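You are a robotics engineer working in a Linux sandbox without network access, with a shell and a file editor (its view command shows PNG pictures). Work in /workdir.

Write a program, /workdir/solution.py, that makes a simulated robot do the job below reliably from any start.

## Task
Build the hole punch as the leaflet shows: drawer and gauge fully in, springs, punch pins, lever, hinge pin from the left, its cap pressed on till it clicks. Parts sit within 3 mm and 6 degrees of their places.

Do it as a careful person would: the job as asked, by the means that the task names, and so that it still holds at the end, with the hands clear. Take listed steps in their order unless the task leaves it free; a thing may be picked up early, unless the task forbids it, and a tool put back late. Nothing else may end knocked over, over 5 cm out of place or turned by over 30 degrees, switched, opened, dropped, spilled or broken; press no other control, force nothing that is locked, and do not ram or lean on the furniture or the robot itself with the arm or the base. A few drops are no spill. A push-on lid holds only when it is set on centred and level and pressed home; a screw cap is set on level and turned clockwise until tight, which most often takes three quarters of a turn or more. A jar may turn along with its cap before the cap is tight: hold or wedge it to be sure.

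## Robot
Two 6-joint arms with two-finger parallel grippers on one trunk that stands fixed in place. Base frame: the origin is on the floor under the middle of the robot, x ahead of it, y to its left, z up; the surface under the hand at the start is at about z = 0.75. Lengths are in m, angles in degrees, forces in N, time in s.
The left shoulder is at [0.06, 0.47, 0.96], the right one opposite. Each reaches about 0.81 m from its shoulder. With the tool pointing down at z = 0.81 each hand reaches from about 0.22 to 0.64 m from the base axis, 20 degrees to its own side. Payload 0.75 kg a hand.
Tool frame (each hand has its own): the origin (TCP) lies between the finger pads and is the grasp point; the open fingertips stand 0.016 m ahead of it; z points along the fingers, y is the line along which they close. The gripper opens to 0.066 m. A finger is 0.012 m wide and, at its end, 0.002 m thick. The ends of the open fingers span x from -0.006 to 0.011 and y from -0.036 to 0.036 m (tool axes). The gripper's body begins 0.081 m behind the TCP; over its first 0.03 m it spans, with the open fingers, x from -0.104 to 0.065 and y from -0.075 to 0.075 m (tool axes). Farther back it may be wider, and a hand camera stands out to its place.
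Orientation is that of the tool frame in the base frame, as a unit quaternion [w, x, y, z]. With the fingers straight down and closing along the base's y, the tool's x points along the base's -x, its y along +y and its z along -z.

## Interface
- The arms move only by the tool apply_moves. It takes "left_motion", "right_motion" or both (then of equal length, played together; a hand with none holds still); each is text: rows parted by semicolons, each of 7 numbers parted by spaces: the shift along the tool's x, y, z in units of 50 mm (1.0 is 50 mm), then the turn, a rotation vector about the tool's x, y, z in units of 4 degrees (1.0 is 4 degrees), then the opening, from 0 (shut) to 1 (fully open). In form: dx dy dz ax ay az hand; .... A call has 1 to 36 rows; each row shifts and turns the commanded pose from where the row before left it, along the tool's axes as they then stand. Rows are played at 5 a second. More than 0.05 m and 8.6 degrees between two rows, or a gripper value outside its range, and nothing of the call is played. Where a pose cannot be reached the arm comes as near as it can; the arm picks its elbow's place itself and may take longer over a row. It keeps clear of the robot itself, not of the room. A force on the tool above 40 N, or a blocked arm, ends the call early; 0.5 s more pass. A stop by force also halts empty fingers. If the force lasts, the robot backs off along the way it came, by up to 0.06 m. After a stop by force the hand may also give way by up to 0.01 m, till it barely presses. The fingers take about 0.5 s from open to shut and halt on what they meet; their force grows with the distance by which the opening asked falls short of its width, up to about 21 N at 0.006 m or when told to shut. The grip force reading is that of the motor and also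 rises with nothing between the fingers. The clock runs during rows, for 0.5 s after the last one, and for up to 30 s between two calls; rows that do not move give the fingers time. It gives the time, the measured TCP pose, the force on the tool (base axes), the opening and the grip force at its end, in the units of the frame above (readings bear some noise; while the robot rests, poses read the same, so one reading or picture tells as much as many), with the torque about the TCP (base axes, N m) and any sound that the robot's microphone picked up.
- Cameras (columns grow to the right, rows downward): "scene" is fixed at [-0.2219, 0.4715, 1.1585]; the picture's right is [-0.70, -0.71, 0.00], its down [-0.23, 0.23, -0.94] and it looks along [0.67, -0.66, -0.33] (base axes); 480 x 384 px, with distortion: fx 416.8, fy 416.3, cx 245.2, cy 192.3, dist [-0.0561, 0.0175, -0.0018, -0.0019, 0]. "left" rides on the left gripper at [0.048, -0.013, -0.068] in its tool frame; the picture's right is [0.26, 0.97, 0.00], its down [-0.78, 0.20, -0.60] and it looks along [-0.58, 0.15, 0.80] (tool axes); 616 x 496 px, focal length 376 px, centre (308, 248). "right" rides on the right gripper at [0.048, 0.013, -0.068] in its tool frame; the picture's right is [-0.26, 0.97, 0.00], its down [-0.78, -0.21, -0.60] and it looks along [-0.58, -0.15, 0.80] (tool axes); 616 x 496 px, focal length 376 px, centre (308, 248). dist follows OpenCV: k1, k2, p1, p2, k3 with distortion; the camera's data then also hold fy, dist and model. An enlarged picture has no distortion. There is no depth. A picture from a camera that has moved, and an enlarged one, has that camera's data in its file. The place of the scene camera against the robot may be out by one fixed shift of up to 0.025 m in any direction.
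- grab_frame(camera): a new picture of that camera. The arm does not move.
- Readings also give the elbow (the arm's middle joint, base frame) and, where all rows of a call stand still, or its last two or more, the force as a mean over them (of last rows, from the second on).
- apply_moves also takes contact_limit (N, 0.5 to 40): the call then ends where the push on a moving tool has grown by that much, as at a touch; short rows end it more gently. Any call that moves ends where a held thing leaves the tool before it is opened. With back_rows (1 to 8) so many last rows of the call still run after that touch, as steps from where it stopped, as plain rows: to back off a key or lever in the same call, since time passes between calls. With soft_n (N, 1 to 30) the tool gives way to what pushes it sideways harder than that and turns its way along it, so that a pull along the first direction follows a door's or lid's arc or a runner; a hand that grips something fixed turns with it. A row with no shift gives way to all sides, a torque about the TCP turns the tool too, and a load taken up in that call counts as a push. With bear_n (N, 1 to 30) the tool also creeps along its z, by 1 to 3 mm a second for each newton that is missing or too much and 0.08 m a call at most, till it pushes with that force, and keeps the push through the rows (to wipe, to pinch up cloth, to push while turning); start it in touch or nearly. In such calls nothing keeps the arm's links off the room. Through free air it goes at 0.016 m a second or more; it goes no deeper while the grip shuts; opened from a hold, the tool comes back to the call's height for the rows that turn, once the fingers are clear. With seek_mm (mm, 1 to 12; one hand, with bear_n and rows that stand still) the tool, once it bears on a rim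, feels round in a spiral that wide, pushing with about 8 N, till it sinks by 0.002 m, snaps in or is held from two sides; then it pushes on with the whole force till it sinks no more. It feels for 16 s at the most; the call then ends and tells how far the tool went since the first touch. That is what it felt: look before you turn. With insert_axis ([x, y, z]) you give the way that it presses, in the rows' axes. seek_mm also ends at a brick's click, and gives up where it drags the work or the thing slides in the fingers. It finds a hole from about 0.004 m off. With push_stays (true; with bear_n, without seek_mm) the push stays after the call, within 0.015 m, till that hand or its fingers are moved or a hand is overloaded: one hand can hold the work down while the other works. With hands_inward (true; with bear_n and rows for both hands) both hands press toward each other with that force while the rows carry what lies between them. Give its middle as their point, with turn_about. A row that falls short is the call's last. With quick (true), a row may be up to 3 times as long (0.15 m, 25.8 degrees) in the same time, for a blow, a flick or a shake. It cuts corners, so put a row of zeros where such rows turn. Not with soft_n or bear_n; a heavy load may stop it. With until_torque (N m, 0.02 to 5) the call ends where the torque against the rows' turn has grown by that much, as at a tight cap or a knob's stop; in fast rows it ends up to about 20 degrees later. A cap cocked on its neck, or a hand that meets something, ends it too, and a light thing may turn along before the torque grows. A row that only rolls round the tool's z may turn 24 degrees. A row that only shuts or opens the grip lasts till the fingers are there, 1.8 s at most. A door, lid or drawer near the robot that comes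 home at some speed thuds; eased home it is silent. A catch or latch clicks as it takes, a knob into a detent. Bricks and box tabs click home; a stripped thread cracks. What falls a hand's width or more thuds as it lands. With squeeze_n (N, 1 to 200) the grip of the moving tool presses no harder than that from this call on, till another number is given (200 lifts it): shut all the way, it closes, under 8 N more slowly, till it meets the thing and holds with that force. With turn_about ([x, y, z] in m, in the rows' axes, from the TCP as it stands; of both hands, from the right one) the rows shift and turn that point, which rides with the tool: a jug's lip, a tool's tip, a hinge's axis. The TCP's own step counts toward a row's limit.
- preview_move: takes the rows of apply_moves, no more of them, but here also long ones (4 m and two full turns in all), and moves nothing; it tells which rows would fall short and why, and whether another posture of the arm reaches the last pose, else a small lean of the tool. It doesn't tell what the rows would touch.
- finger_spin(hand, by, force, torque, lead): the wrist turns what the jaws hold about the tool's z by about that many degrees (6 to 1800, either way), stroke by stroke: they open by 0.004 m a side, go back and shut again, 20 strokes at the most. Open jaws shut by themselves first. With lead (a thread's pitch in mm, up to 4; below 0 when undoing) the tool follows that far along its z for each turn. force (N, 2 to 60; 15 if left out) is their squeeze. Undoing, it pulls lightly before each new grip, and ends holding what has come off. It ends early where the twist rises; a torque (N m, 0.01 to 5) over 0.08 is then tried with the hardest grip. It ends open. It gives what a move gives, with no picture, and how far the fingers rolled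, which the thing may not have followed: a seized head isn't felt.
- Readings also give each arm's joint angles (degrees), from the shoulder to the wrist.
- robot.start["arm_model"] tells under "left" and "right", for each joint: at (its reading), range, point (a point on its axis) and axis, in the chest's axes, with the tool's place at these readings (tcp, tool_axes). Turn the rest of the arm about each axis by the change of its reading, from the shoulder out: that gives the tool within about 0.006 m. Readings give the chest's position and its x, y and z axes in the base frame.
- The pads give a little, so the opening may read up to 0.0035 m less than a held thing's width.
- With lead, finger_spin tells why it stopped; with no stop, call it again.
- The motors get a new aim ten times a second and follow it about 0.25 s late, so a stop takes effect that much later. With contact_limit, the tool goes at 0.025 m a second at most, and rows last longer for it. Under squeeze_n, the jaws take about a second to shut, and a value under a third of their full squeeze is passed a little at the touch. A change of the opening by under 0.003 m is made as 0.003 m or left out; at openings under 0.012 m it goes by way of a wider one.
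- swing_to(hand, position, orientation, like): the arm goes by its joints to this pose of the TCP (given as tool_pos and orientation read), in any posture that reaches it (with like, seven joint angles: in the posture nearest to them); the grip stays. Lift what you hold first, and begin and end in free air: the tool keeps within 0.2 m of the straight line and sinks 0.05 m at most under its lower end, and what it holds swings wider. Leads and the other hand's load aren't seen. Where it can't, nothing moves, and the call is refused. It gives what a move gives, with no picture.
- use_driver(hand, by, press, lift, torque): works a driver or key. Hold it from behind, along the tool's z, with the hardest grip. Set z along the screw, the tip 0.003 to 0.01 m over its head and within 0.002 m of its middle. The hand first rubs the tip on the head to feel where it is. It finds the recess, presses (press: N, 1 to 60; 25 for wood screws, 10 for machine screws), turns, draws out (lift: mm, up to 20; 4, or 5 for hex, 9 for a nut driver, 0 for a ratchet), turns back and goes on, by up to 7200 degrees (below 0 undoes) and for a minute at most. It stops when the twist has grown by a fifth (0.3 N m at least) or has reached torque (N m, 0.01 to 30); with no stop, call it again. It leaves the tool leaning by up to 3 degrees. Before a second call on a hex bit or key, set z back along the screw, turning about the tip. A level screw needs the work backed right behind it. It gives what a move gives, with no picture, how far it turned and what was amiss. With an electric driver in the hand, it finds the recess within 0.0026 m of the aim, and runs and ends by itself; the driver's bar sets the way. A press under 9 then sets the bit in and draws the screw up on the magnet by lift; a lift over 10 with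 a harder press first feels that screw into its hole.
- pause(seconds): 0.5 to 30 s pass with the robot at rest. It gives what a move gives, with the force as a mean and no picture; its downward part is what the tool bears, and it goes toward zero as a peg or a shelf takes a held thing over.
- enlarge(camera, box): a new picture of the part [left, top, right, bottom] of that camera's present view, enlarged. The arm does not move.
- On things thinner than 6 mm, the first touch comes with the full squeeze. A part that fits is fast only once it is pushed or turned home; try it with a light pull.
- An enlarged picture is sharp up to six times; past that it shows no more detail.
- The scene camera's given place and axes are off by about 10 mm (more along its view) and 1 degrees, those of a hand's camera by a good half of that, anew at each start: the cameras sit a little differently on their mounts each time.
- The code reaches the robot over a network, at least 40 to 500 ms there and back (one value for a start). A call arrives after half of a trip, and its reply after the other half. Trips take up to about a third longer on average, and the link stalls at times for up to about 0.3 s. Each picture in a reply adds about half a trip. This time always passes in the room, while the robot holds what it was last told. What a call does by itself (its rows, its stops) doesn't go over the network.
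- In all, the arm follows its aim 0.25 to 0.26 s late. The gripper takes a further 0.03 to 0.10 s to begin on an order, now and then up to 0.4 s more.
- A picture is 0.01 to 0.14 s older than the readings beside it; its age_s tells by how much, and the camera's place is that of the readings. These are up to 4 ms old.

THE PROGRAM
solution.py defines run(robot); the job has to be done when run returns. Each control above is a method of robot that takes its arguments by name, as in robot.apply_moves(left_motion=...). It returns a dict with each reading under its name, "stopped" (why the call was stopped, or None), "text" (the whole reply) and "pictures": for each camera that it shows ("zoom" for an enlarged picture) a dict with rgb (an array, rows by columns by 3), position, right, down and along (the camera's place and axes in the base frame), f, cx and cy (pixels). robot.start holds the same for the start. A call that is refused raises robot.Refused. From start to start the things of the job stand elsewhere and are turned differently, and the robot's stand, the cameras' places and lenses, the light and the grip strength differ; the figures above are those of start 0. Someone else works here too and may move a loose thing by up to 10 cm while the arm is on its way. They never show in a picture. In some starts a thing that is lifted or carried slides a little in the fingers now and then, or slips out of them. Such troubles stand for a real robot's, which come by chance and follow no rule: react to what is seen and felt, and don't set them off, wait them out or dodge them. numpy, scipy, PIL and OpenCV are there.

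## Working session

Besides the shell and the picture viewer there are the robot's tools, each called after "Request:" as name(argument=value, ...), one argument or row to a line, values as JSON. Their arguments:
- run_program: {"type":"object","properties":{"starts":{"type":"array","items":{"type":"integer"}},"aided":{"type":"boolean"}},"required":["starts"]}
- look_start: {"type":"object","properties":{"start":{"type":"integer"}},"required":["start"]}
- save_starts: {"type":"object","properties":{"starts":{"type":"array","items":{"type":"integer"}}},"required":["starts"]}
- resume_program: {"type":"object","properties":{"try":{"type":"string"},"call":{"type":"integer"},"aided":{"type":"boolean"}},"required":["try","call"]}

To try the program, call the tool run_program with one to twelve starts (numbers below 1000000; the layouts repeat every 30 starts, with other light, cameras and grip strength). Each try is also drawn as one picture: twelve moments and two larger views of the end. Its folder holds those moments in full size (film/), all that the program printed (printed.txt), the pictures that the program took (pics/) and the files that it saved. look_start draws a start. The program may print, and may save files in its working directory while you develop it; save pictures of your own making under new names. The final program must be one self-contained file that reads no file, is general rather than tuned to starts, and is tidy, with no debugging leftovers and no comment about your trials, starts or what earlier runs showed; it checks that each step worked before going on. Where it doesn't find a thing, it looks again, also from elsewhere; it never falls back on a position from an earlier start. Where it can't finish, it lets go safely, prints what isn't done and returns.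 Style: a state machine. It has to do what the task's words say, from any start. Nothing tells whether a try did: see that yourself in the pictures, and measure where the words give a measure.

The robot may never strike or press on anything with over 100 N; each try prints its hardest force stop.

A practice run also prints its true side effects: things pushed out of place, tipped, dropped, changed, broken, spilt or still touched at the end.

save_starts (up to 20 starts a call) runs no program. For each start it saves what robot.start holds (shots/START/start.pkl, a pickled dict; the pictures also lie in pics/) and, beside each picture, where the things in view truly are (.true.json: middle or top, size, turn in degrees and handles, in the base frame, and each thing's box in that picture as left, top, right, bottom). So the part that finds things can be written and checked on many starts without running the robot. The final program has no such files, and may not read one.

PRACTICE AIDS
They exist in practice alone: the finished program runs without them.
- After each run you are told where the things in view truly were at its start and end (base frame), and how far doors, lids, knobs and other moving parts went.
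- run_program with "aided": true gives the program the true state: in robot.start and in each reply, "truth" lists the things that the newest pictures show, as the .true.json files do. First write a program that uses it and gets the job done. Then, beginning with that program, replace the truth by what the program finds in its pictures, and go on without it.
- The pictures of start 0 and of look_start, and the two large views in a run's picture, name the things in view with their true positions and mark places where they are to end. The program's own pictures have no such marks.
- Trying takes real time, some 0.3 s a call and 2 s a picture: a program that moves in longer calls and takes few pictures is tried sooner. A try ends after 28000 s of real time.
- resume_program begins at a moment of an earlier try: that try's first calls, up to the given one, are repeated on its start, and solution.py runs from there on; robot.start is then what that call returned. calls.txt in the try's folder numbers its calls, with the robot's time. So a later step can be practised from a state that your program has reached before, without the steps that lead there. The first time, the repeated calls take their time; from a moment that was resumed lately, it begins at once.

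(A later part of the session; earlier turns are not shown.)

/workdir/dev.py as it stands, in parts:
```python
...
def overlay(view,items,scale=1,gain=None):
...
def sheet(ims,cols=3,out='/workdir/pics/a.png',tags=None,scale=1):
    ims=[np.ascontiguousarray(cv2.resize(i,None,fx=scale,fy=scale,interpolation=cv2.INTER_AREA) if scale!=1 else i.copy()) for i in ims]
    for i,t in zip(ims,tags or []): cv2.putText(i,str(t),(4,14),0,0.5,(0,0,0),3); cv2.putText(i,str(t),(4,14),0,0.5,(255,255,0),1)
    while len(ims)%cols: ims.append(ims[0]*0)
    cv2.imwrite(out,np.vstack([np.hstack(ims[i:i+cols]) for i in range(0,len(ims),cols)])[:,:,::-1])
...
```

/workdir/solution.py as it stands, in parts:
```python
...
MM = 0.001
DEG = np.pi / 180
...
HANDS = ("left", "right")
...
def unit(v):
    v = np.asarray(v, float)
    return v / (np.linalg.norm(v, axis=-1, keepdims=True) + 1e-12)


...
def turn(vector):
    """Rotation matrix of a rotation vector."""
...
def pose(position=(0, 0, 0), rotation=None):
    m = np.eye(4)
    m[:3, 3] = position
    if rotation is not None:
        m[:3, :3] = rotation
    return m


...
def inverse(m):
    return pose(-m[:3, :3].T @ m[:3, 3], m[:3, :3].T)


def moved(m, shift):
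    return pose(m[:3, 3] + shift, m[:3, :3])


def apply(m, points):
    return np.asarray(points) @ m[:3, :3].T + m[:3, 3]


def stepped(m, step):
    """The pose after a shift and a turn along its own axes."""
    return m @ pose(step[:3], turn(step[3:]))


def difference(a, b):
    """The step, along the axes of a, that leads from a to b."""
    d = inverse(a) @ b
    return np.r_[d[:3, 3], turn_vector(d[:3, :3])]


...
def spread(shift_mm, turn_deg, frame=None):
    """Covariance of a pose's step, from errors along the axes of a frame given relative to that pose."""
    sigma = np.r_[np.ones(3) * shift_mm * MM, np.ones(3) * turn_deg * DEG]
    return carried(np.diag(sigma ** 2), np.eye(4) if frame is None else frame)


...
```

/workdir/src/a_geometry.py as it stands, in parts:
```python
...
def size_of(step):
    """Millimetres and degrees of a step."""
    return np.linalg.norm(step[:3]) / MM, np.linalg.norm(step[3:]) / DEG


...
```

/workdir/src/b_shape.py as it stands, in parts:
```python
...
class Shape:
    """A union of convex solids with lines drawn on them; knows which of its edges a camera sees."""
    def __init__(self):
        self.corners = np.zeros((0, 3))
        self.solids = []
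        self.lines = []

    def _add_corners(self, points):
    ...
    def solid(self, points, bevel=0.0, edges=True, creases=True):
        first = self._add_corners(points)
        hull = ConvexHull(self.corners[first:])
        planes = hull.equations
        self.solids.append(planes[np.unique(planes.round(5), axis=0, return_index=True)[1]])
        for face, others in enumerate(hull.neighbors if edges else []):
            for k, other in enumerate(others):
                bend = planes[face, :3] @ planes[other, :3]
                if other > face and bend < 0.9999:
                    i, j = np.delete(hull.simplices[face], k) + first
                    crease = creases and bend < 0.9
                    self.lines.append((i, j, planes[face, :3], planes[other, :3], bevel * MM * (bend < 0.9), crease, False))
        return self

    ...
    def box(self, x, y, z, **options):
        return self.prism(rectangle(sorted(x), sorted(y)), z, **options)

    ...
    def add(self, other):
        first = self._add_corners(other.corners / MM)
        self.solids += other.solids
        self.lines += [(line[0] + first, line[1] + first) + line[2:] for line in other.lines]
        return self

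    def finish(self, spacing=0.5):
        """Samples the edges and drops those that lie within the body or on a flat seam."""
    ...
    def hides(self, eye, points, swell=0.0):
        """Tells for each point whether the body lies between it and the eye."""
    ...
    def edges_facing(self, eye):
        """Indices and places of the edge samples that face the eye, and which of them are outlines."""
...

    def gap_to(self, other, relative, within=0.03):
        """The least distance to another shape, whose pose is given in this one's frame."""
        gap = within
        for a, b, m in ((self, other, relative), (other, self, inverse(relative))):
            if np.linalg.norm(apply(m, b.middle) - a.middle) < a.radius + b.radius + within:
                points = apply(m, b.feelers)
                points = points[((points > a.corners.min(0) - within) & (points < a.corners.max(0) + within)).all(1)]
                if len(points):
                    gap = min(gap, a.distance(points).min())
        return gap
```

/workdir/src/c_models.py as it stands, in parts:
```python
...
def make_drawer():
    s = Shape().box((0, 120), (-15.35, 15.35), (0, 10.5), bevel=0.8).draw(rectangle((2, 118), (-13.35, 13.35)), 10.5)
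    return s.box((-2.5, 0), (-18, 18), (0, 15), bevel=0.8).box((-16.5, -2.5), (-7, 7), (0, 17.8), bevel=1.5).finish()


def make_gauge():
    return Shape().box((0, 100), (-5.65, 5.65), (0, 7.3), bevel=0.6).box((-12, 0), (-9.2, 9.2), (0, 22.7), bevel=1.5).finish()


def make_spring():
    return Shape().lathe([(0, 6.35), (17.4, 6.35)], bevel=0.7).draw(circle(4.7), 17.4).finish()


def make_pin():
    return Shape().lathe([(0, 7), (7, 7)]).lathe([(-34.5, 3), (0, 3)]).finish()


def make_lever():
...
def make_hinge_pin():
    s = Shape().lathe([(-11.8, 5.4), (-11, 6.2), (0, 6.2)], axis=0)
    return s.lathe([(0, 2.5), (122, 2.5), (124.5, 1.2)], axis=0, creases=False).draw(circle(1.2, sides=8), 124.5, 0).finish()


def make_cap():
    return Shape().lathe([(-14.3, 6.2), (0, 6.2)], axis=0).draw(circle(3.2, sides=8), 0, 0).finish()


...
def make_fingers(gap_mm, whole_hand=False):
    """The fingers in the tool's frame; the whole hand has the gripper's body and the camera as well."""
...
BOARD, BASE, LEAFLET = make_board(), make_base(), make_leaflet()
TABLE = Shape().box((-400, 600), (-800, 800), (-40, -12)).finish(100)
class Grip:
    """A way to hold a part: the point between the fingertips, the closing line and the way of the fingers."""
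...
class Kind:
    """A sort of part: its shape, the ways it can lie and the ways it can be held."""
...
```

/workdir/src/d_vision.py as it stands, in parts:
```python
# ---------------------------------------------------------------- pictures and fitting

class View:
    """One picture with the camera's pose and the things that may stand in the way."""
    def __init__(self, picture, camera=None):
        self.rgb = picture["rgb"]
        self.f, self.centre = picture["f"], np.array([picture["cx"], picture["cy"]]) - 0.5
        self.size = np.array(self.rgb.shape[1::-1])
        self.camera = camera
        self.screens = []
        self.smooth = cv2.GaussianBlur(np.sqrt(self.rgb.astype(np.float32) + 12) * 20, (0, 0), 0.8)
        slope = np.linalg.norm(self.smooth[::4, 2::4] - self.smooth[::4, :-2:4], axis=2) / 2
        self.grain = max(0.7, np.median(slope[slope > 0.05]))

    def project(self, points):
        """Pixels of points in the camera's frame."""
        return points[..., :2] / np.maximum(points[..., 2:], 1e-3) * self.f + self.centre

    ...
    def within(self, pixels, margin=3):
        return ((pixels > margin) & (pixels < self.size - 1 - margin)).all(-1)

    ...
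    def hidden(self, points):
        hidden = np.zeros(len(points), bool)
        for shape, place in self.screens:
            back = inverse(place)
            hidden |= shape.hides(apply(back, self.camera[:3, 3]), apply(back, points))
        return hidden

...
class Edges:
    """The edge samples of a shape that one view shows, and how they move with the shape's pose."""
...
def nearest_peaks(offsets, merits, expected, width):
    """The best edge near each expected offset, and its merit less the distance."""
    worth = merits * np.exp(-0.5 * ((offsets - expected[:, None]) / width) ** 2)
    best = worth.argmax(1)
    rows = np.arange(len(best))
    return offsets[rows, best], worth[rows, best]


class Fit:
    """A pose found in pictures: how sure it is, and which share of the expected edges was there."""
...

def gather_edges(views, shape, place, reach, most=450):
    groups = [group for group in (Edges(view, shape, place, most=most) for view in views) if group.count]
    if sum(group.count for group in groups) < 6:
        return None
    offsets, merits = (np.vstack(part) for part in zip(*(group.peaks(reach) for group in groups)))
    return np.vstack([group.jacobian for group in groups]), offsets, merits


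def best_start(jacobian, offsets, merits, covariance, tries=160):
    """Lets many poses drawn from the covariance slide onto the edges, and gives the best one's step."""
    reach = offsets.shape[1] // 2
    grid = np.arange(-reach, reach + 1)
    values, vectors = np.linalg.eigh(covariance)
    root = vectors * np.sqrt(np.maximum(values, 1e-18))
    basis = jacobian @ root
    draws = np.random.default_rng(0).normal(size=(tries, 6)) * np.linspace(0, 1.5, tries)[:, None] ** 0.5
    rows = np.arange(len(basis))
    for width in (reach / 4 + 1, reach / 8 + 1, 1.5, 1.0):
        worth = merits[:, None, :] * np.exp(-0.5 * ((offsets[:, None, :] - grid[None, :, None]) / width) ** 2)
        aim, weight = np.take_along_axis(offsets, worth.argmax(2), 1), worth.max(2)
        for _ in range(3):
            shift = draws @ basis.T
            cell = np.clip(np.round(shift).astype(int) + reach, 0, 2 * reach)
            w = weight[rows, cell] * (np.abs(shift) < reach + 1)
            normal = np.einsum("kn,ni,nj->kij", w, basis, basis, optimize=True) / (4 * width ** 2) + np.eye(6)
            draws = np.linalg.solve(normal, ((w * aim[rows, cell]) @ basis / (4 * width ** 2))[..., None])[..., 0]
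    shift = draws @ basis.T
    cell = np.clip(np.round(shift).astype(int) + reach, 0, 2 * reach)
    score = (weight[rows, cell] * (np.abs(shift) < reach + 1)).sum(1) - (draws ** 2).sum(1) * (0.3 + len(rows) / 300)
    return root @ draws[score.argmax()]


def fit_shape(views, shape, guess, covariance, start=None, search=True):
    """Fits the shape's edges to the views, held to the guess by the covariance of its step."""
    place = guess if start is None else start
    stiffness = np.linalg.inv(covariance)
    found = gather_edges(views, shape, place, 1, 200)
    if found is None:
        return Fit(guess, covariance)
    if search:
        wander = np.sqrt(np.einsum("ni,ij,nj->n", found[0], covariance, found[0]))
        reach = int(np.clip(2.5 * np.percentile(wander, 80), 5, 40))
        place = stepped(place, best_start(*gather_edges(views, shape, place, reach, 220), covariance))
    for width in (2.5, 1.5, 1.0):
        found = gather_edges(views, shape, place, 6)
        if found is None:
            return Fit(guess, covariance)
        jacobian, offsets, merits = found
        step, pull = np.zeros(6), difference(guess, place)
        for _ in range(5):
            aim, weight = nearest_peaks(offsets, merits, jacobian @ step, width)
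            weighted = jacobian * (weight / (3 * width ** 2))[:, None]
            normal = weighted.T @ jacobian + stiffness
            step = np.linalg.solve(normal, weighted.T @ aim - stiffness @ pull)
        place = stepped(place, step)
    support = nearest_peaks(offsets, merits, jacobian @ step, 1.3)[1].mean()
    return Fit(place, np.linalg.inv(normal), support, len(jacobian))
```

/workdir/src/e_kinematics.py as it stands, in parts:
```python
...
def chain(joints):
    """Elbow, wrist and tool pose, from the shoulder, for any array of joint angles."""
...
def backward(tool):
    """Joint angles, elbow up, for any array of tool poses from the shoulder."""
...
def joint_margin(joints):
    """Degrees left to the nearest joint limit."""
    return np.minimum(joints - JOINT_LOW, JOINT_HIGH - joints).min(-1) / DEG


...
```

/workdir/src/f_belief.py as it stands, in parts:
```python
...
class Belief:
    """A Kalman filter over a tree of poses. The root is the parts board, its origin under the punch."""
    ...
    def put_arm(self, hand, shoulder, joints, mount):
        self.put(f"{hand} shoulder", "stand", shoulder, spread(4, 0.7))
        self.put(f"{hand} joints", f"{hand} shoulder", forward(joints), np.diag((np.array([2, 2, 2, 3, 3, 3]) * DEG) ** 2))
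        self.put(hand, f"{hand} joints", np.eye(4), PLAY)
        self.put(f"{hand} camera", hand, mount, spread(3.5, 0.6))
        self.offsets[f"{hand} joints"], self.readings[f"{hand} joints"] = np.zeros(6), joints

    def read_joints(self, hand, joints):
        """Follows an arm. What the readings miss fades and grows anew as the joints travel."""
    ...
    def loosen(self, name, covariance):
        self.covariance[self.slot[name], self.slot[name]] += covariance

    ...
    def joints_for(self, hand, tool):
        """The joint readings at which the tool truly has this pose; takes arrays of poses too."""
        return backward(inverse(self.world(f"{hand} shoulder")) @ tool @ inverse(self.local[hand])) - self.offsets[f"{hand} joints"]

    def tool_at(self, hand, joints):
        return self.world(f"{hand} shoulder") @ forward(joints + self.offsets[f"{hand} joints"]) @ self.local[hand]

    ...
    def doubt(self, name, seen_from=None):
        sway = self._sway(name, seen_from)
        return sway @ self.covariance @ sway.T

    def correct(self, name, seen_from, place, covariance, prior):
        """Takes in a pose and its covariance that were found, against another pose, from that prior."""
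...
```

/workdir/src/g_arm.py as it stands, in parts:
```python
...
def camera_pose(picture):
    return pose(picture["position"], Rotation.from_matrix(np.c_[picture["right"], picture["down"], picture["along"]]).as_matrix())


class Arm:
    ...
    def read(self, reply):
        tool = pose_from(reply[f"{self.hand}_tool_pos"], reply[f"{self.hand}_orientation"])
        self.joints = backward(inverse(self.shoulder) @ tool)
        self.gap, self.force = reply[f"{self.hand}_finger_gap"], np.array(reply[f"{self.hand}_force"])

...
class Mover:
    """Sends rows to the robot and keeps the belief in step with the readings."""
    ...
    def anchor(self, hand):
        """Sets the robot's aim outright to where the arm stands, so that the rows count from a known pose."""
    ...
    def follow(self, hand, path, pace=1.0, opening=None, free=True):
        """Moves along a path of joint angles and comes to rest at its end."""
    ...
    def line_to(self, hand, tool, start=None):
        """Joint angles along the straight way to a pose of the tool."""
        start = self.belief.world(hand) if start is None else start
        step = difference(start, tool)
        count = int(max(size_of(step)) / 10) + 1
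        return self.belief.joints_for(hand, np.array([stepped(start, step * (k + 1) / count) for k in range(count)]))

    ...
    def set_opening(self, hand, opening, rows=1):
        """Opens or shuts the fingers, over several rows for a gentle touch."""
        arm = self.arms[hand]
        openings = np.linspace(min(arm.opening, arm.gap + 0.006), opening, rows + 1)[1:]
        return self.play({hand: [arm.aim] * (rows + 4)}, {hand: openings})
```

```bash
cd /workdir; python3 - <<'E'
p='src/d_vision.py';s=open(p).read()
s=s.replace('''        for shape, place in self.screens:
            back = inverse(place)
            hidden |= shape.hides(apply(back, self.camera[:3, 3]), apply(back, points))
''','''        for shape, place, swell in self.screens if len(points) else []:
            back = inverse(place)
            hidden |= shape.hides(apply(back, self.camera[:3, 3]), apply(back, points), swell)
''')
s=s.replace('''        self.screens = []
''','''        self.screens, self.hands = [], []
''')
s=s.replace('''def gather_edges(views, shape, place, reach, most=450):
    groups = [group for group in (Edges(view, shape, place, most=most) for view in views) if group.count]''','''def gather_edges(sights, place, reach, most=450):
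    groups = [Edges(view, shape, place, most=most // len(sights) + 40) for view, shape in sights]
    groups = [group for group in groups if group.count]''')
s=s[:s.index('def fit_shape')]+'''def fit_shape(sights, guess, covariance, start=None, scatter=None):
    """Fits a shape's edges to its views, held to the guess by the covariance of its step."""
    place, scatter = guess if start is None else start, covariance if scatter is None else scatter
    stiffness = np.linalg.inv(covariance)
    found = gather_edges(sights, place, 1, 100)
    if found is None:
        return Fit(guess, covariance)
    wander = np.percentile(np.sqrt(np.einsum("ni,ij,nj->n", found[0], scatter, found[0])), 80)
    if wander > 1:
        found = gather_edges(sights, place, int(np.clip(2.5 * wander, 5, 40)), 200) or found
        place = stepped(place, best_start(*found, scatter, int(np.clip(25 * wander, 40, 200))))
    for width in (2.5, 1.5, 1.0):
        found = gather_edges(sights, place, 6)
        if found is None:
            return Fit(guess, covariance)
        jacobian, offsets, merits = found
        step, pull = np.zeros(6), difference(guess, place)
        for _ in range(5):
            aim, weight = nearest_peaks(offsets, merits, jacobian @ step, width)
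            weighted = jacobian * (weight / (3 * width ** 2))[:, None]
            normal = weighted.T @ jacobian + stiffness
            step = np.linalg.solve(normal, weighted.T @ aim - stiffness @ pull)
        place = stepped(place, step)
    support = nearest_peaks(offsets, merits, jacobian @ step, 1.3)[1].mean()
    return Fit(place, np.linalg.inv(normal), support, len(jacobian))


class Evidence:
    """For each pixel and edge direction, how much it speaks for a new thing's edge being there."""
    BINS = 8

    def __init__(self, view, known, slack):
        dx, dy = (cv2.Sobel(view.smooth, cv2.CV_32F, i, 1 - i, scale=1 / 8) for i in (1, 0))
        xx, yy, xy = (dx * dx).sum(2), (dy * dy).sum(2), (dx * dy).sum(2)
        angle = 0.5 * np.arctan2(2 * xy, xx - yy)
        strength = np.sqrt((xx + yy + np.hypot(xx - yy, 2 * xy)) / 2) / np.float32(view.grain)
        grid = np.dstack(np.meshgrid(*(np.arange(n, dtype=np.float32) for n in view.size)))
        across = np.dstack([np.cos(angle), np.sin(angle)])
        for side in (-1, 1):
            strength_beside = cv2.remap(strength, grid + side * across, None, cv2.INTER_LINEAR)
            angle[strength < strength_beside] = np.nan
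        merit = (strength > 1.6) * strength ** 2 / (strength ** 2 + 12)
        blind = np.zeros((self.BINS,) + merit.shape, np.uint8)
        for shape, place in known:
            edges = Edges(view, shape, place, 2.0, 4000)
            column, row = np.round(edges.pixels).astype(int).T
            for shift in (-0.5, 0.5):
                blind[self.bin_of(edges.normals, shift), row, column] = 1
        covered = self._cover(view)
        disc = cv2.getStructuringElement(cv2.MORPH_ELLIPSE, (2 * slack + 1,) * 2)
        self.view, self.maps = view, np.zeros(blind.shape, np.float32)
        for k in range(self.BINS):
            unknown = ~(cv2.dilate(blind[k], np.ones((5, 5), np.uint8)) | covered).astype(bool)
            mine = (merit * unknown * (np.cos(2 * (angle - k * np.pi / self.BINS)) > 0.8)).astype(np.float32)
            near = cv2.GaussianBlur(cv2.dilate(mine, disc), (0, 0), 0.3 + slack / 3)
            self.maps[k] = (near - np.maximum(0.25, cv2.blur(near, (41, 41)))) * unknown
        self.maps[:, [0, -1]] = self.maps[:, :, [0, -1]] = 0

    @staticmethod
    def _cover(view):
        covered = np.zeros(view.size[::-1], np.uint8)
        for shape, place, _ in view.hands:
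            for corners in shape.pieces:
                local = apply(inverse(view.camera) @ place, corners)
                if (local[:, 2] > 0.005).sum() > 2:
                    pixels = np.clip(view.project(local[local[:, 2] > 0.005]), -9999, 9999).astype(np.int32)
                    cv2.fillConvexPoly(covered, cv2.convexHull(pixels), 1)
        return cv2.dilate(covered, np.ones((9, 9), np.uint8))

    def bin_of(self, normals, shift=0.0):
        return np.round(np.arctan2(normals[:, 1], normals[:, 0]) / np.pi * self.BINS + shift).astype(int) % self.BINS

    def scores(self, shape, place, shifts):
        """The mean evidence along the shape's edges, for the pose shifted in many ways."""
        view = self.view
        relative = inverse(view.camera) @ place
        if not view.within(view.project(apply(relative, shape.middle)), -60):
            return np.zeros(len(shifts))
        points, tangents = shape.sketch(inverse(relative)[:3, 3])
        local = apply(relative, points)
        run = view.project(local + tangents @ relative[:3, :3].T * MM) - view.project(local)
        spots = local.astype(np.float32).T[:, None] + (shifts @ view.camera[:3, :3]).astype(np.float32).T[:, :, None]
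        scale = np.float32(view.f) / np.maximum(spots[2], 0.01)
        column, row = (np.clip(spots[k] * scale + np.float32(view.centre[k] + 0.5), 0, view.size[k] - 1).astype(np.int32) for k in (0, 1))
        return self.maps.ravel()[(self.bin_of(run[:, ::-1] * [1, -1]) * view.size[1] + row) * view.size[0] + column].mean(1)


def search(evidences, shape, rests, yaws, region, step, count=6):
    """The best poses of a shape that rests within a region of the board, given as spans of x and y."""
    cells = np.arange(-7, 8) * step
    shifts = np.array([(x, y, 0) for x in cells for y in cells])
    tiles = itertools.product(*(np.arange(low + 7 * step, high + 7 * step, 15 * step) for low, high in region))
    found = []
    for tile, rest, yaw in itertools.product(list(tiles), rests, yaws):
        place = pose([*tile, 0], turn(Z * yaw * DEG)) @ rest
        scores = sum(evidence.scores(shape, place, shifts) for evidence in evidences)
        found.append((scores.max(), moved(place, shifts[scores.argmax()])))
    best = []
    for score, place in sorted(found, key=lambda entry: -entry[0])[:400]:
        ends = apply(place, shape.corners)
        if len(best) < count and all(np.abs(ends - apply(other, shape.corners)).max() > 4 * step for _, other in best):
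            best.append((score, place))
    return best


'''
s=s.replace('def best_start(jacobian, offsets, merits, covariance, tries=160):','def best_start(jacobian, offsets, merits, covariance, tries):')
open(p,'w').write(s)
p='src/b_shape.py';s=open(p).read()
s=s.replace('''        self.solids = []
        self.lines = []
''','''        self.solids, self.pieces, self.lines = [], [], []
        self.sketches = {}
''')
s=s.replace('''        planes = hull.equations
''','''        planes = hull.equations
        self.pieces.append(hull.points)
''')
s=s.replace('''        self.solids += other.solids
''','''        self.solids += other.solids
        self.pieces += other.pieces
''')
s=s.replace('''    def gap_to(''','''    def sketch(self, eye):
        """A few edge points, with their directions, as they show from about that side."""
        key = tuple(np.round(unit(eye - self.middle) * 5).astype(int))
        if key not in self.sketches:
            eye = self.middle + unit(np.add(key, [0.1, 0.07, 0])) * 0.3
            index, points, probes, outline = self.edges_facing(eye)
            length = np.linalg.norm(np.cross(self.tangent[index], unit(eye - points)), axis=1) * (0.3 + 0.7 * outline)
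            order = np.argsort(self.rank[index] / (length + 1e-6))[:600]
            order = order[~self.hides(eye, probes[order])][:int(np.clip(self.radius / MM, 40, 150))]
            self.sketches[key] = points[order], self.tangent[index[order]]
        return self.sketches[key]

    def gap_to(''')
s=s.rstrip('\n')+'\n\n\n'
open(p,'w').write(s)
E
cat >> src/c_models.py <<'E'


def both_ways(point, closing, approach, width, cost=0.0):
    return [Grip(point, np.multiply(closing, k), approach, width, cost) for k in (1, -1)]


def all_round(axis, point, approach, width, cost=0.0):
    """Grips across a round part, from every side."""
    closing = np.roll(axis, 1)
    return [Grip(point, turn(axis * angle) @ closing, approach, width, cost) for angle in np.arange(24) * 15 * DEG]


DRAWER = Kind(make_drawer(), (48, 0, 4), [-Z, Z, Y, -Y], [Grip((70, 0, 7.5), -Y, -Z, 30.7)])
GAUGE = Kind(make_gauge(), (25, 0, 7), [-Z, Y, -Y], [Grip((50, 0, 6.8), -Y, -Z, 11.3)])
SPRING = Kind(make_spring(), (0, 0, 9), [-Z, X], all_round(Z, (0, 0, 12), -Z, 13), axis=Z)
PIN = Kind(make_pin(), (0, 0, -7), [-Z, X, Z], all_round(Z, (0, 0, 3), -Z, 14), axis=Z)
LEVER = Kind(make_lever(), (-25, 0, -6), [-Z], both_ways((0, 0, 1), X, -Z, 13.6))
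HINGE_PIN = Kind(make_hinge_pin(), (30, 0, 0), [-Z], both_ways((-6, 0, 0), Y, -Z, 12), axis=X)
CAP = Kind(make_cap(), (-7, 0, 0), [-Z, X, -X], both_ways((-8, 0, 0), Y, -Z, 12), axis=X)


E
cat > src/h_scene.py <<'E'
# ---------------------------------------------------------------- the things on the board, and looking at them

def other(hand):
    return HANDS[hand == "left"]


def lying_doubt(place, shift_mm, yaw_deg, lift_mm=0.3, tip_deg=0.4):
    """Covariance of the pose of a thing that rests on something level."""
    return spread([shift_mm, shift_mm, lift_mm], [tip_deg, tip_deg, yaw_deg], pose(rotation=place[:3, :3].T))


class Scene:
    """The things whose places are known, the room they take, and the pictures that keep them up to date."""
    MODEL_ERROR = spread(0.12, 0.12)

    def __init__(self, robot):
        self.robot, self.belief = robot, Belief()
        self.mover = Mover(robot, self.belief)
        self.arms = self.mover.arms
        self.shapes = {None: BOARD}
        self.views = []
        stand = inverse(pose([0.37, -0.04, 0.762]))
        self.belief.put("stand", None, stand, spread([70, 100, 6], [0.3, 0.3, 4], inverse(stand)))
        for hand, arm in self.arms.items():
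            self.belief.put_arm(hand, arm.shoulder, arm.joints, arm.mount)

    def enter(self, name, shape, place, covariance):
        self.shapes[name] = shape
        self.belief.put(name, None, place, covariance)

    def forget(self, name):
        self.shapes.pop(name, None)

    def held_by(self, hand):
        return next((name for name in self.shapes if name and self.belief.parent[name] == hand), None)

    def hand_shape(self, hand, gap=None):
        return make_fingers(round((self.arms[hand].gap if gap is None else gap) / MM), True)

    def things(self, but=()):
        return [(shape, self.belief.world(name)) for name, shape in self.shapes.items() if name not in but]

    def picture(self, hand, points=None, margin=0.012):
        """A picture from a hand's camera; enlarged on the points, if there are any."""
        camera, arm = f"{hand} camera", self.arms[hand]
        if points is None:
            picture = self.robot.grab_frame(camera=hand)["pictures"][hand]
        else:
            picture = self.robot.enlarge(camera=hand, box=self._box(hand, points, margin))["pictures"]["zoom"]
        arm.joints = backward(inverse(arm.shoulder) @ camera_pose(picture) @ inverse(arm.mount))
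        self.belief.read_joints(hand, arm.joints)
        view = View(picture, self.belief.world(camera))
        view.hand = hand
        return view

    def _box(self, hand, points, margin):
        lens = self.robot.start["pictures"][hand]
        local = apply(inverse(self.belief.world(f"{hand} camera")), np.atleast_2d(points))
        pixels = local[:, :2] / local[:, 2:] * lens["f"] + [lens["cx"], lens["cy"]]
        full = np.array(lens["rgb"].shape[1::-1])
        need = np.ptp(pixels, axis=0) + 2 * margin * lens["f"] / local[:, 2].min()
        size = full * np.clip((need / full).max(), 1 / 5, 0.98)
        corner = np.clip((pixels.min(0) + pixels.max(0) - size) / 2, 0, full - size)
        return [int(round(number)) for number in np.r_[corner, corner + size]]

    def stage(self, view):
        """Gives a new view the present poses of its camera and of the hands."""
        hand, world = view.hand, self.belief.world
        view.camera = world(f"{hand} camera")
        gap = self.arms[hand].gap + 0.002 * (self.held_by(hand) is not None)
        view.hands = [(make_fingers(round(gap / MM, 1)), world(hand), 0.7 * MM), (self.hand_shape(other(hand)), world(other(hand)), 1.5 * MM)]

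    def screen(self, view, but):
        view.screens = view.hands + [(shape, place, 0.0) for shape, place in self.things(but)]

    def measure(self, view, name, least=0.3, wider=None):
        """Fits a thing in a new view and, if enough of its edges are there, takes that into the belief."""
        camera = f"{view.hand} camera"
        self.stage(view)
        self.screen(view, [name])
        prior = self.belief.doubt(name, camera) + self.MODEL_ERROR + (0 if wider is None else wider)
        fit = fit_shape([(view, self.shapes[name])], self.belief.world(name), prior)
        fit.taken = fit.support > least and fit.count > 12
        if fit.taken:
            if wider is not None:
                self.belief.loosen(name, wider)
            self.belief.correct(name, camera, fit.pose, fit.covariance, prior)
            self.stage(view)
        return fit

    def look(self, hand, names=(), points=None, margin=0.012):
        """Takes a picture and measures the board, the punch's base and the named things in it."""
        view = self.picture(hand, points, margin)
        view.fits = {name: self.measure(view, name) for name in dict.fromkeys((None, "base", *names)) if name in self.shapes}
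        return view

    def find_board(self, hand):
        """Searches a picture for the board with the base on it."""
        view, camera = self.picture(hand), f"{hand} camera"
        self.stage(view)
        view.screens = view.hands
        shape = Shape().add(BOARD).add(BASE).finish(1.0)
        core = Shape().box((-75, 75), (-85, 85), (0, 0.6)).add(BASE).finish(1.0)
        prior = self.belief.doubt(None, camera) + self.MODEL_ERROR
        region = [(-span, span) for span in np.minimum(2.5 * np.sqrt(np.diag(prior)[:2]), 0.2)]
        starts = search([Evidence(view, [], 4)], core, [np.eye(4)], np.arange(-15, 16, 5), region, 4 * MM, 5)
        fits = [fit_shape([(view, core)], np.eye(4), prior, start, spread(6, 3)) for _, start in starts]
        fit = max(fits, key=lambda fit: fit.support * min(fit.count, 300))
        fit = fit_shape([(view, shape)], np.eye(4), prior, fit.pose, fit.covariance * 9)
        if fit.support < 0.35 or fit.count < 100:
            return False
        self.belief.correct(None, camera, fit.pose, fit.covariance, prior)
        if "base" not in self.shapes:
            self.enter("base", BASE, np.eye(4), lying_doubt(np.eye(4), 1.5, 1.0, 0.1, 0.05))
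        return True

    def find_fingers(self, hand):
        """Finds how the camera sits on its hand, from the fingers at several openings."""
        sights = []
        for opening in (0.02, 0.04, FULL_GAP):
            self.mover.set_opening(hand, opening)
            sights.append((self.picture(hand), make_fingers(round(self.arms[hand].gap / MM, 1))))
        camera = f"{hand} camera"
        for view, _ in sights:
            view.camera = self.belief.world(camera)
        guess, prior = self.belief.world(hand), self.belief.doubt(hand, camera) + spread(0.1, 0.1)
        draws = np.random.default_rng(0).multivariate_normal(np.zeros(6), prior, 12)
        fit = max((fit_shape(sights, guess, prior, stepped(guess, draw), prior / 3) for draw in draws), key=lambda fit: fit.support)
        if fit.support > 0.35:
            self.belief.correct(hand, camera, fit.pose, fit.covariance, prior)
        return fit.support > 0.35

    def clearance(self, hand, tool, gap=None, load=None, but=(), within=0.03):
        """Least distance of a hand, and of a load given as shape and pose in the tool, from everything else."""
        bodies = [(self.hand_shape(hand, gap), tool)] + ([(load[0], tool @ load[1])] if load else [])
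        things = self.things((*but, self.held_by(hand) or "")) + [(LEAFLET, np.eye(4)), (TABLE, np.eye(4))]
        gaps = [shape.gap_to(body, inverse(place) @ where, within) for shape, place in things for body, where in bodies]
        return min(gaps)

    def arm_clearance(self, hand, joints, other_joints=None):
        """Least distance from the other arm, were this one to stand at these joint angles."""
        other_joints = self.arms[other(hand)].joints if other_joints is None else other_joints
        limbs = []
        for name, angles in ((hand, joints), (other(hand), other_joints)):
            elbow, wrist, tool = chain(angles)
            limbs.append(apply(self.arms[name].shoulder, np.vstack([np.linspace(elbow, wrist, 7), apply(tool, [[0, 0, -0.15]])])))
        links = np.linalg.norm(limbs[0][:, None] - limbs[1], axis=2).min() - 0.11
        relative = inverse(self.belief.tool_at(hand, joints)) @ self.belief.tool_at(other(hand), other_joints)
        return min(links, self.hand_shape(hand).gap_to(self.hand_shape(other(hand)), relative, 0.05))


E
cat > src/i_routes.py <<'E'
# ---------------------------------------------------------------- ways through the room

DOWN = np.diag([-1.0, 1.0, -1.0])


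class Trouble(Exception):
    """A step did not go as planned."""


def facing(yaw, lean):
    """The tool's axes when it points down, leaning by some degrees, with its camera looking toward the yaw."""
    return turn(Z * yaw * DEG) @ turn(Y * -lean * DEG) @ DOWN


class Router:
    """Finds viewpoints and free ways, and goes along them."""

    def __init__(self, scene):
        self.scene, self.belief, self.mover = scene, scene.belief, scene.mover

    def load(self, hand):
        name = self.scene.held_by(hand)
        return name and (self.scene.shapes[name], self.belief.local[name])

    def reachable(self, hand, tool, margin=4):
        return joint_margin(self.belief.joints_for(hand, tool)) > margin

    def way_to(self, hand, goal, margin, gap=None):
        """The lowest way that goes up, across and down and keeps the margin; None if there is none."""
        start, load = self.belief.world(hand), self.load(hand)
        floor = max(start[2, 3], goal[2, 3])
        for rise in (0, 0.02, 0.045, 0.075, 0.11, 0.15):
            tops = [moved(end, Z * max(0, min(start[2, 3], goal[2, 3]) + rise - end[2, 3], floor - end[2, 3] if rise else 0))
                    for end in (start, goal)]
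            first, last = (self.belief.joints_for(hand, top) for top in tops)
            across = np.linspace(first, last, int(np.abs(last - first).max() / (2.5 * DEG)) + 2)
            path = np.vstack([self.mover.line_to(hand, tops[0]), across, self.mover.line_to(hand, goal, tops[1])])
            if joint_margin(path[1:]).min() > min(0, joint_margin(path[0])) and self._free(hand, path, across, margin, gap, load):
                return path
        return None

    def _free(self, hand, path, across, margin, gap, load):
        def room(joints):
            return self.scene.clearance(hand, self.belief.tool_at(hand, joints), gap, load, within=margin + MM)

        ends = min(room(path[0]), room(path[-1]), margin) - MM
        arm_ends = min(self.scene.arm_clearance(hand, path[0]), self.scene.arm_clearance(hand, path[-1]), 0.035) - 3 * MM
        return (all(room(joints) > margin for joints in across[1:-1]) and all(room(joints) > ends for joints in path[::2])
                and all(self.scene.arm_clearance(hand, joints) > arm_ends for joints in path[::2]))

    def travel(self, hand, goal, opening=None):
        """Takes the tool to a pose in free air; the other arm makes way if it has to."""
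        gap = max(self.scene.arms[hand].gap, opening or 0)
        for margin, make_way in ((0.015, False), (0.015, True), (0.006, False)):
            if make_way and not self.scene.held_by(other(hand)):
                self.park(other(hand))
            path = self.way_to(hand, goal, margin, gap)
            if path is not None:
                reason = self.mover.follow(hand, path, 0.5 if self.scene.held_by(hand) else 0.9, opening)
                if reason:
                    raise Trouble(f"the {hand} hand was stopped on its way: {reason}")
                return
        raise Trouble(f"there is no free way for the {hand} hand")

    def park(self, hand):
        """Takes an arm to its own side, high over the table."""
        side = 1 if hand == "left" else -1
        goal = self.belief.world("stand") @ pose([0.32, side * 0.40, 1.02], facing(-side * 15, 0))
        if size_of(difference(self.belief.world(hand), goal))[0] > 30:
            path = self.way_to(hand, goal, 0.015)
            self.mover.follow(hand, self.way_to(hand, goal, 0.0) if path is None else path, 0.9)

    def viewpoints(self, hand, target, sight, distances, spots=((0, -0.2),), leans=range(-30, 31, 10)):
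        """Reachable tool poses whose camera sees the target, best first; sight is the wished line of view."""
        mount = self.belief.local[f"{hand} camera"]
        axes = np.array([facing(yaw, lean) for yaw in range(-180, 180, 15) for lean in leans])
        tools, costs = [], []
        for (rank, distance), (place, spot) in itertools.product(enumerate(distances), enumerate(spots)):
            ray = mount[:3, :3] @ unit([*spot, 1])
            tool = np.tile(np.eye(4), (len(axes), 1, 1))
            tool[:, :3, :3], tool[:, :3, 3] = axes, target - axes @ (mount[:3, 3] + ray * distance)
            tools.append(tool)
            costs.append(np.arccos(np.clip(axes @ ray @ unit(sight), -1, 1)) / DEG + 4 * rank + place)
        tools, costs = np.concatenate(tools), np.concatenate(costs)
        joints = self.belief.joints_for(hand, tools)
        costs += np.abs(joints - self.scene.arms[hand].joints).sum(1) / DEG / 25 + np.abs(joints[:, 3]) / DEG / 10
        return [(tools[k], joints[k]) for k in np.argsort(costs) if joint_margin(joints[k]) > 8]

    def view_from_above(self, hand, target, sight=-Z, distances=(0.26, 0.3, 0.34)):
        """Takes a camera over a point; False if it cannot get there."""
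        for tool, joints in self.viewpoints(hand, target, sight, distances)[:60]:
            if tool[2, 3] > 0.125 and self.scene.clearance(hand, tool, FULL_GAP) > 0.025:
                if self.scene.arm_clearance(hand, joints) < 0.045:
                    self.park(other(hand))
                self.travel(hand, tool, FULL_GAP)
                return True
        return False


E
cat > t_survey.py <<'E'
import pickle,time
def run(robot):
    S=Scene(robot);R=Router(S);B=S.belief;t0=time.process_time();log=[]
    def snap(tag,v=None):
        log.append(dict(tag=tag,view=v and (v.rgb,v.f,v.centre,v.camera,v.hand,B.world(v.hand),S.arms[v.hand].gap)))
    for h in HANDS: S.mover.anchor(h)
    for h in HANDS: R.park(h)
    for h,k in(('right',-1),('left',1)):
        R.view_from_above(h,np.zeros(3),(0.2,-k*0.35,-1),(0.33,0.37))
        print(h,'board',S.find_board(h),time.process_time()-t0)
        for n,(x,y,sight) in enumerate([(-20,200,(0.2,0,-1)),(-40,300,(0,0,-1)),(80,280,(0.4,0.1,-1)),(100,130,(0.45,-0.15,-1)),(60,130,(0,-0.5,-1))]):
            print(R.view_from_above(h,np.array([x,k*y,0])*MM,np.multiply(sight,[1,k,1])),end=' ')
            if n==0: print('fingers',S.find_fingers(h),difference(S.arms[h].mount,B.local[h+' camera'])*np.r_[[1000]*3,[57.3]*3].round(2))
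            c0=B.world(h+' camera');sd=np.sqrt(np.diag(B.doubt(h+' camera')))
            v=S.look(h);snap((h,n),v);u=np.r_[[1000]*3,[57.3]*3]
            print({a:(round(f.support,2),f.count) for a,f in v.fits.items()},(difference(c0,v.camera)*u).round(1),(sd*u).round(1))
        print('offsets',(B.offsets[h+' joints']/DEG).round(1))
    print('board at',inverse(B.world('stand'))[:3,3],'base',B.world('base')[:3,3],time.process_time()-t0)
    for h in HANDS: R.park(h)
    pickle.dump(log,open('log.pkl','wb'))
E
cat > mk.sh <<'E'
#!/bin/bash
cd /workdir; cat src/[a-y]_*.py "$@" > solution.py; python3 -c "exec(open('/workdir/solution.py').read())"
E
chmod +x mk.sh; echo "np.set_printoptions(precision=3,suppress=True,linewidth=200)" >> t_survey.py; ./mk.sh t_survey.py
```

```text
(no output)
```

Request:
run_program(
  starts=[0,5],
)

```text
start 0: the program ran to its end; ended at 85 s after 42 calls; force stops 0; side effects: none; picture: runs/015_start0/film.png
truly, at the start (base frame, m): chip drawer middle [0.339, -0.333, 0.771], turned 48.0 degrees; paper gauge middle [0.293, 0.213, 0.773], turned -90.0 degrees; return spring middle [0.492, 0.041, 0.771], turned 38.0 degrees; punch pin middle [0.492, -0.103, 0.783], turned -168.0 degrees; return spring middle [0.48, 0.125, 0.771], turned -90.0 degrees; punch pin middle [0.508, -0.177, 0.783], turned -115.0 degrees; punch lever middle [0.429, 0.225, 0.779], turned -90.0 degrees; hinge pin middle [0.434, -0.316, 0.774], turned 0.0 degrees; pin cap middle [0.49, -0.328, 0.774], turned -157.0 degrees; punch base middle [0.375, -0.05, 0.806], turned -90.0 degrees; punch parts board middle [0.395, -0.05, 0.765], turned -90.0 degrees; punch leaflet middle [0.663, -0.062, 0.883], turned -88.0 degrees; index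 card middle [0.66, 0.32, 0.751], turned -87.0 degrees
truly, at the end (base frame, m): chip drawer middle [0.339, -0.333, 0.771], turned 48.0 degrees; paper gauge middle [0.293, 0.213, 0.773], turned -90.0 degrees; return spring middle [0.492, 0.041, 0.771], turned 38.0 degrees; punch pin middle [0.492, -0.103, 0.783], turned -168.0 degrees; return spring middle [0.48, 0.125, 0.771], turned -90.0 degrees; punch pin middle [0.508, -0.177, 0.783], turned -115.0 degrees; punch lever middle [0.429, 0.225, 0.779], turned -90.0 degrees; hinge pin middle [0.434, -0.316, 0.774], turned 0.0 degrees; pin cap middle [0.49, -0.328, 0.774], turned -157.0 degrees; punch base middle [0.375, -0.05, 0.806], turned -90.0 degrees; index card middle [0.66, 0.32, 0.751], turned -87.0 degrees; punch parts board middle [0.395, -0.05, 0.765], turned -90.0 degrees
truly, parts that move: stationery drawer slides from 0 (shut) to 270 (open) mm: 0 at the start, 0 to 0 on the way, 0 at the end; white-clipped folder cover turns from 0 (shut) to 182 (open) degrees: -0 at the start, -0 to -0 on the way, -0 at the end; manila folder cover turns from 0 (shut) to 182 (open) degrees: -0 at the start, -0 to -0 on the way, -0 at the end
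right board True 0.8961554629999999
True fingers True [ 0.281  4.453 -7.479 -0.043  0.298 -0.149]
{None: (np.float64(0.9), 490), 'base': (np.float64(0.71), 427)} [ 0.9  0.5 -0.3  0.1  0.   0.2] [2.8 4.4 2.2 0.4 0.8 0.5]
True {None: (np.float64(0.92), 444), 'base': (np.float64(0.39), 130)} [-1.6  0.1 -0.3  0.   0.1 -0.1] [1.4 1.4 1.  0.3 0.3 0.3]
True {None: (np.float64(0.9), 304), 'base': (0.0, 0)} [-0.4  0.9 -0.   0.2 -0.3 -0.2] [1.5 1.7 1.3 0.4 0.3 0.4]
True {None: (np.float64(0.91), 490), 'base': (np.float64(0.7), 241)} [ 0.1  0.8  0.8 -0.  -0.1 -0. ] [1.2 1.2 1.1 0.3 0.3 0.3]
True {None: (np.float64(0.89), 490), 'base': (np.float64(0.79), 422)} [-0.7  0.4  1.1 -0.3  0.3  0.2] [1.2 1.3 1.1 0.3 0.3 0.3]
offsets [ 0.2  0.6 -0.7 -1.  -1.3 -0.8]
left board True 3.095143962
True fingers True [-0.673  1.388  3.622 -0.005  0.262  0.278]
{None: (np.float64(0.87), 471), 'base': (np.float64(0.77), 415)} [-0.9  0.8  0.3  0.3  0.   0.2] [1.7 2.6 1.6 0.3 0.5 0.4]
True {None: (np.float64(0.79), 367), 'base': (np.float64(0.78), 80)} [ 1.4  1.   0.3  0.  -0.   0.1] [1.1 1.3 1.1 0.3 0.3 0.3]
True {None: (np.float64(0.79), 267), 'base': (0.0, 0)} [ 1.2 -0.3  2.1 -0.1  0.2  0.2] [1.4 1.8 1.2 0.4 0.3 0.4]
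True {None: (np.float64(0.87), 439), 'base': (np.float64(0.78), 198)} [-0.9 -0.3  0.7 -0.3  0.1 -0. ] [1.2 1.3 1.1 0.3 0.3 0.3]
True {None: (np.float64(0.94), 490), 'base': (np.float64(0.82), 400)} [ 0.6  0.7  0.8 -0.4 -0.2 -0.2] [1.2 1.3 1.1 0.3 0.3 0.3]
offsets [-0.9  0.3 -0.6  4.2 -0.1 -1.3]
board at [ 0.38  -0.047  0.763] base [ 0. -0.  0.] 4.73346296

start 5: the program ran to its end; ended at 91 s after 42 calls; force stops 0; side effects: none; picture: runs/015_start5/film.png
truly, at the start (base frame, m): chip drawer middle [0.291, -0.4, 0.771], turned -141.0 degrees; paper gauge middle [0.277, 0.187, 0.773], turned 93.0 degrees; return spring middle [0.469, -0.037, 0.771], turned 99.0 degrees; punch pin middle [0.439, -0.222, 0.783], turned 53.0 degrees; return spring middle [0.436, 0.05, 0.771], turned -23.0 degrees; punch pin middle [0.437, -0.325, 0.783], turned -90.0 degrees; punch lever middle [0.379, 0.125, 0.779], turned -90.0 degrees; hinge pin middle [0.384, -0.416, 0.774], turned 0.0 degrees; pin cap middle [0.44, -0.428, 0.774], turned -157.0 degrees; punch base middle [0.325, -0.15, 0.806], turned -90.0 degrees; punch parts board middle [0.345, -0.15, 0.765], turned -90.0 degrees; punch leaflet middle [0.603, -0.13, 0.883], turned -90.0 degrees; index card middle [0.61, 0.22, 0.751], turned -87.0 degrees
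truly, at the end (base frame, m): chip drawer middle [0.291, -0.4, 0.771], turned -141.0 degrees; paper gauge middle [0.277, 0.187, 0.773], turned 93.0 degrees; return spring middle [0.469, -0.037, 0.771], turned 99.0 degrees; punch pin middle [0.439, -0.222, 0.783], turned 53.0 degrees; return spring middle [0.436, 0.05, 0.771], turned -23.0 degrees; punch pin middle [0.437, -0.325, 0.783], turned -90.0 degrees; punch lever middle [0.379, 0.125, 0.779], turned -90.0 degrees; hinge pin middle [0.384, -0.416, 0.774], turned 0.0 degrees; pin cap middle [0.44, -0.428, 0.774], turned -157.0 degrees; punch base middle [0.325, -0.15, 0.806], turned -90.0 degrees; punch parts board middle [0.345, -0.15, 0.765], turned -90.0 degrees; punch leaflet middle [0.603, -0.13, 0.883], turned -90.0 degrees; index card middle [0.61, 0.22, 0.751], turned -87.0 degrees
truly, parts that move: white-clipped folder cover turns from 0 (shut) to 182 (open) degrees: -0 at the start, -0 to -0 on the way, -0 at the end; manila folder cover turns from 0 (shut) to 182 (open) degrees: -0 at the start, -0 to -0 on the way, -0 at the end
right board True 0.8439479639999999
True fingers True [-4.219 -1.043 -9.054  0.586  0.58   0.222]
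{None: (np.float64(0.85), 490), 'base': (np.float64(0.62), 419)} [-1.4  2.5  1.2  0.2 -0.2 -0.2] [7.  5.4 3.3 0.5 0.8 0.6]
True {None: (np.float64(0.84), 490), 'base': (0.0, 0)} [-1.6 -0.7 -0.9 -0.1 -0.  -0.1] [2.4 1.7 1.3 0.4 0.4 0.3]
True {None: (np.float64(0.81), 352), 'base': (0.0, 0)} [-0.7 -0.2 -0.3 -0.  -0.2 -0.1] [1.5 1.4 1.2 0.4 0.3 0.3]
True {None: (np.float64(0.85), 490), 'base': (np.float64(0.58), 305)} [-0.1 -0.3 -0.1  0.  -0.1  0.1] [1.2 1.2 1.  0.3 0.3 0.3]
True {None: (np.float64(0.81), 490), 'base': (np.float64(0.65), 423)} [ 0.3 -1.1  0.3 -0.5  0.4  0.2] [1.2 1.3 1.1 0.3 0.3 0.3]
offsets [-0.3  0.1 -1.1  0.9 -0.   1.2]
left board True 3.230727538
True fingers True [ 0.01   0.96  -2.855 -0.183 -0.45  -0.251]
{None: (np.float64(0.83), 489), 'base': (np.float64(0.75), 399)} [ 0.2 -0.1 -0.7  0.  -0.1  0. ] [1.8 2.7 1.6 0.4 0.8 0.4]
True {None: (np.float64(0.81), 321), 'base': (np.float64(0.62), 95)} [-0.1 -0.7  0.1 -0.3 -0.1  0.1] [1.2 1.7 1.1 0.3 0.3 0.3]
True {None: (np.float64(0.79), 291), 'base': (0.0, 0)} [ 0.7 -0.3  1.1  0.1  0.4  0.5] [1.6 1.7 1.3 0.4 0.3 0.4]
True {None: (np.float64(0.87), 427), 'base': (np.float64(0.74), 234)} [-0.7 -0.4  1.2 -0.2  0.1  0.1] [1.4 1.4 1.2 0.3 0.3 0.3]
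True {None: (np.float64(0.93), 490), 'base': (np.float64(0.74), 411)} [-1.1  1.   0.7 -0.3 -0.  -0.2] [1.2 1.2 1.1 0.3 0.3 0.3]
offsets [ 0.1  0.   0.3  0.3 -1.   1.1]
board at [ 0.329 -0.15   0.762] base [ 0. -0.  0.] 4.802311377
```

```bash
cd /workdir; cat > v1.py <<'E'
from dev import *
def mkview(t):
    rgb,f,c,cam,h,tool,gap=t
    v=View(dict(rgb=rgb,f=f,cx=c[0]+.5,cy=c[1]+.5),cam);v.hand=h;v.hands=[(make_fingers(round(gap*1000,1)),tool,0.0007)];return v
if __name__=='__main__':
    ims=[]
    for r,I in(('015_start0',(0,2,8)),('015_start5',(0,3,6))):
        L=load(r)
        for i in I:
            v=mkview(L[i]['view']);ims.append(overlay(v,[(BOARD,np.eye(4)),(BASE,np.eye(4)),v.hands[0][:2]],1,0.7))
    sheet(ims,3)
E
python3 v1.py; sed -i 's/^import pickle,time/import pickle,time,builtins\nprint=lambda *a,**k:builtins.print(*a,**k,file=open("out.txt","a"))/' t_survey.py; ./mk.sh t_survey.py
```

```text
(no output)
```

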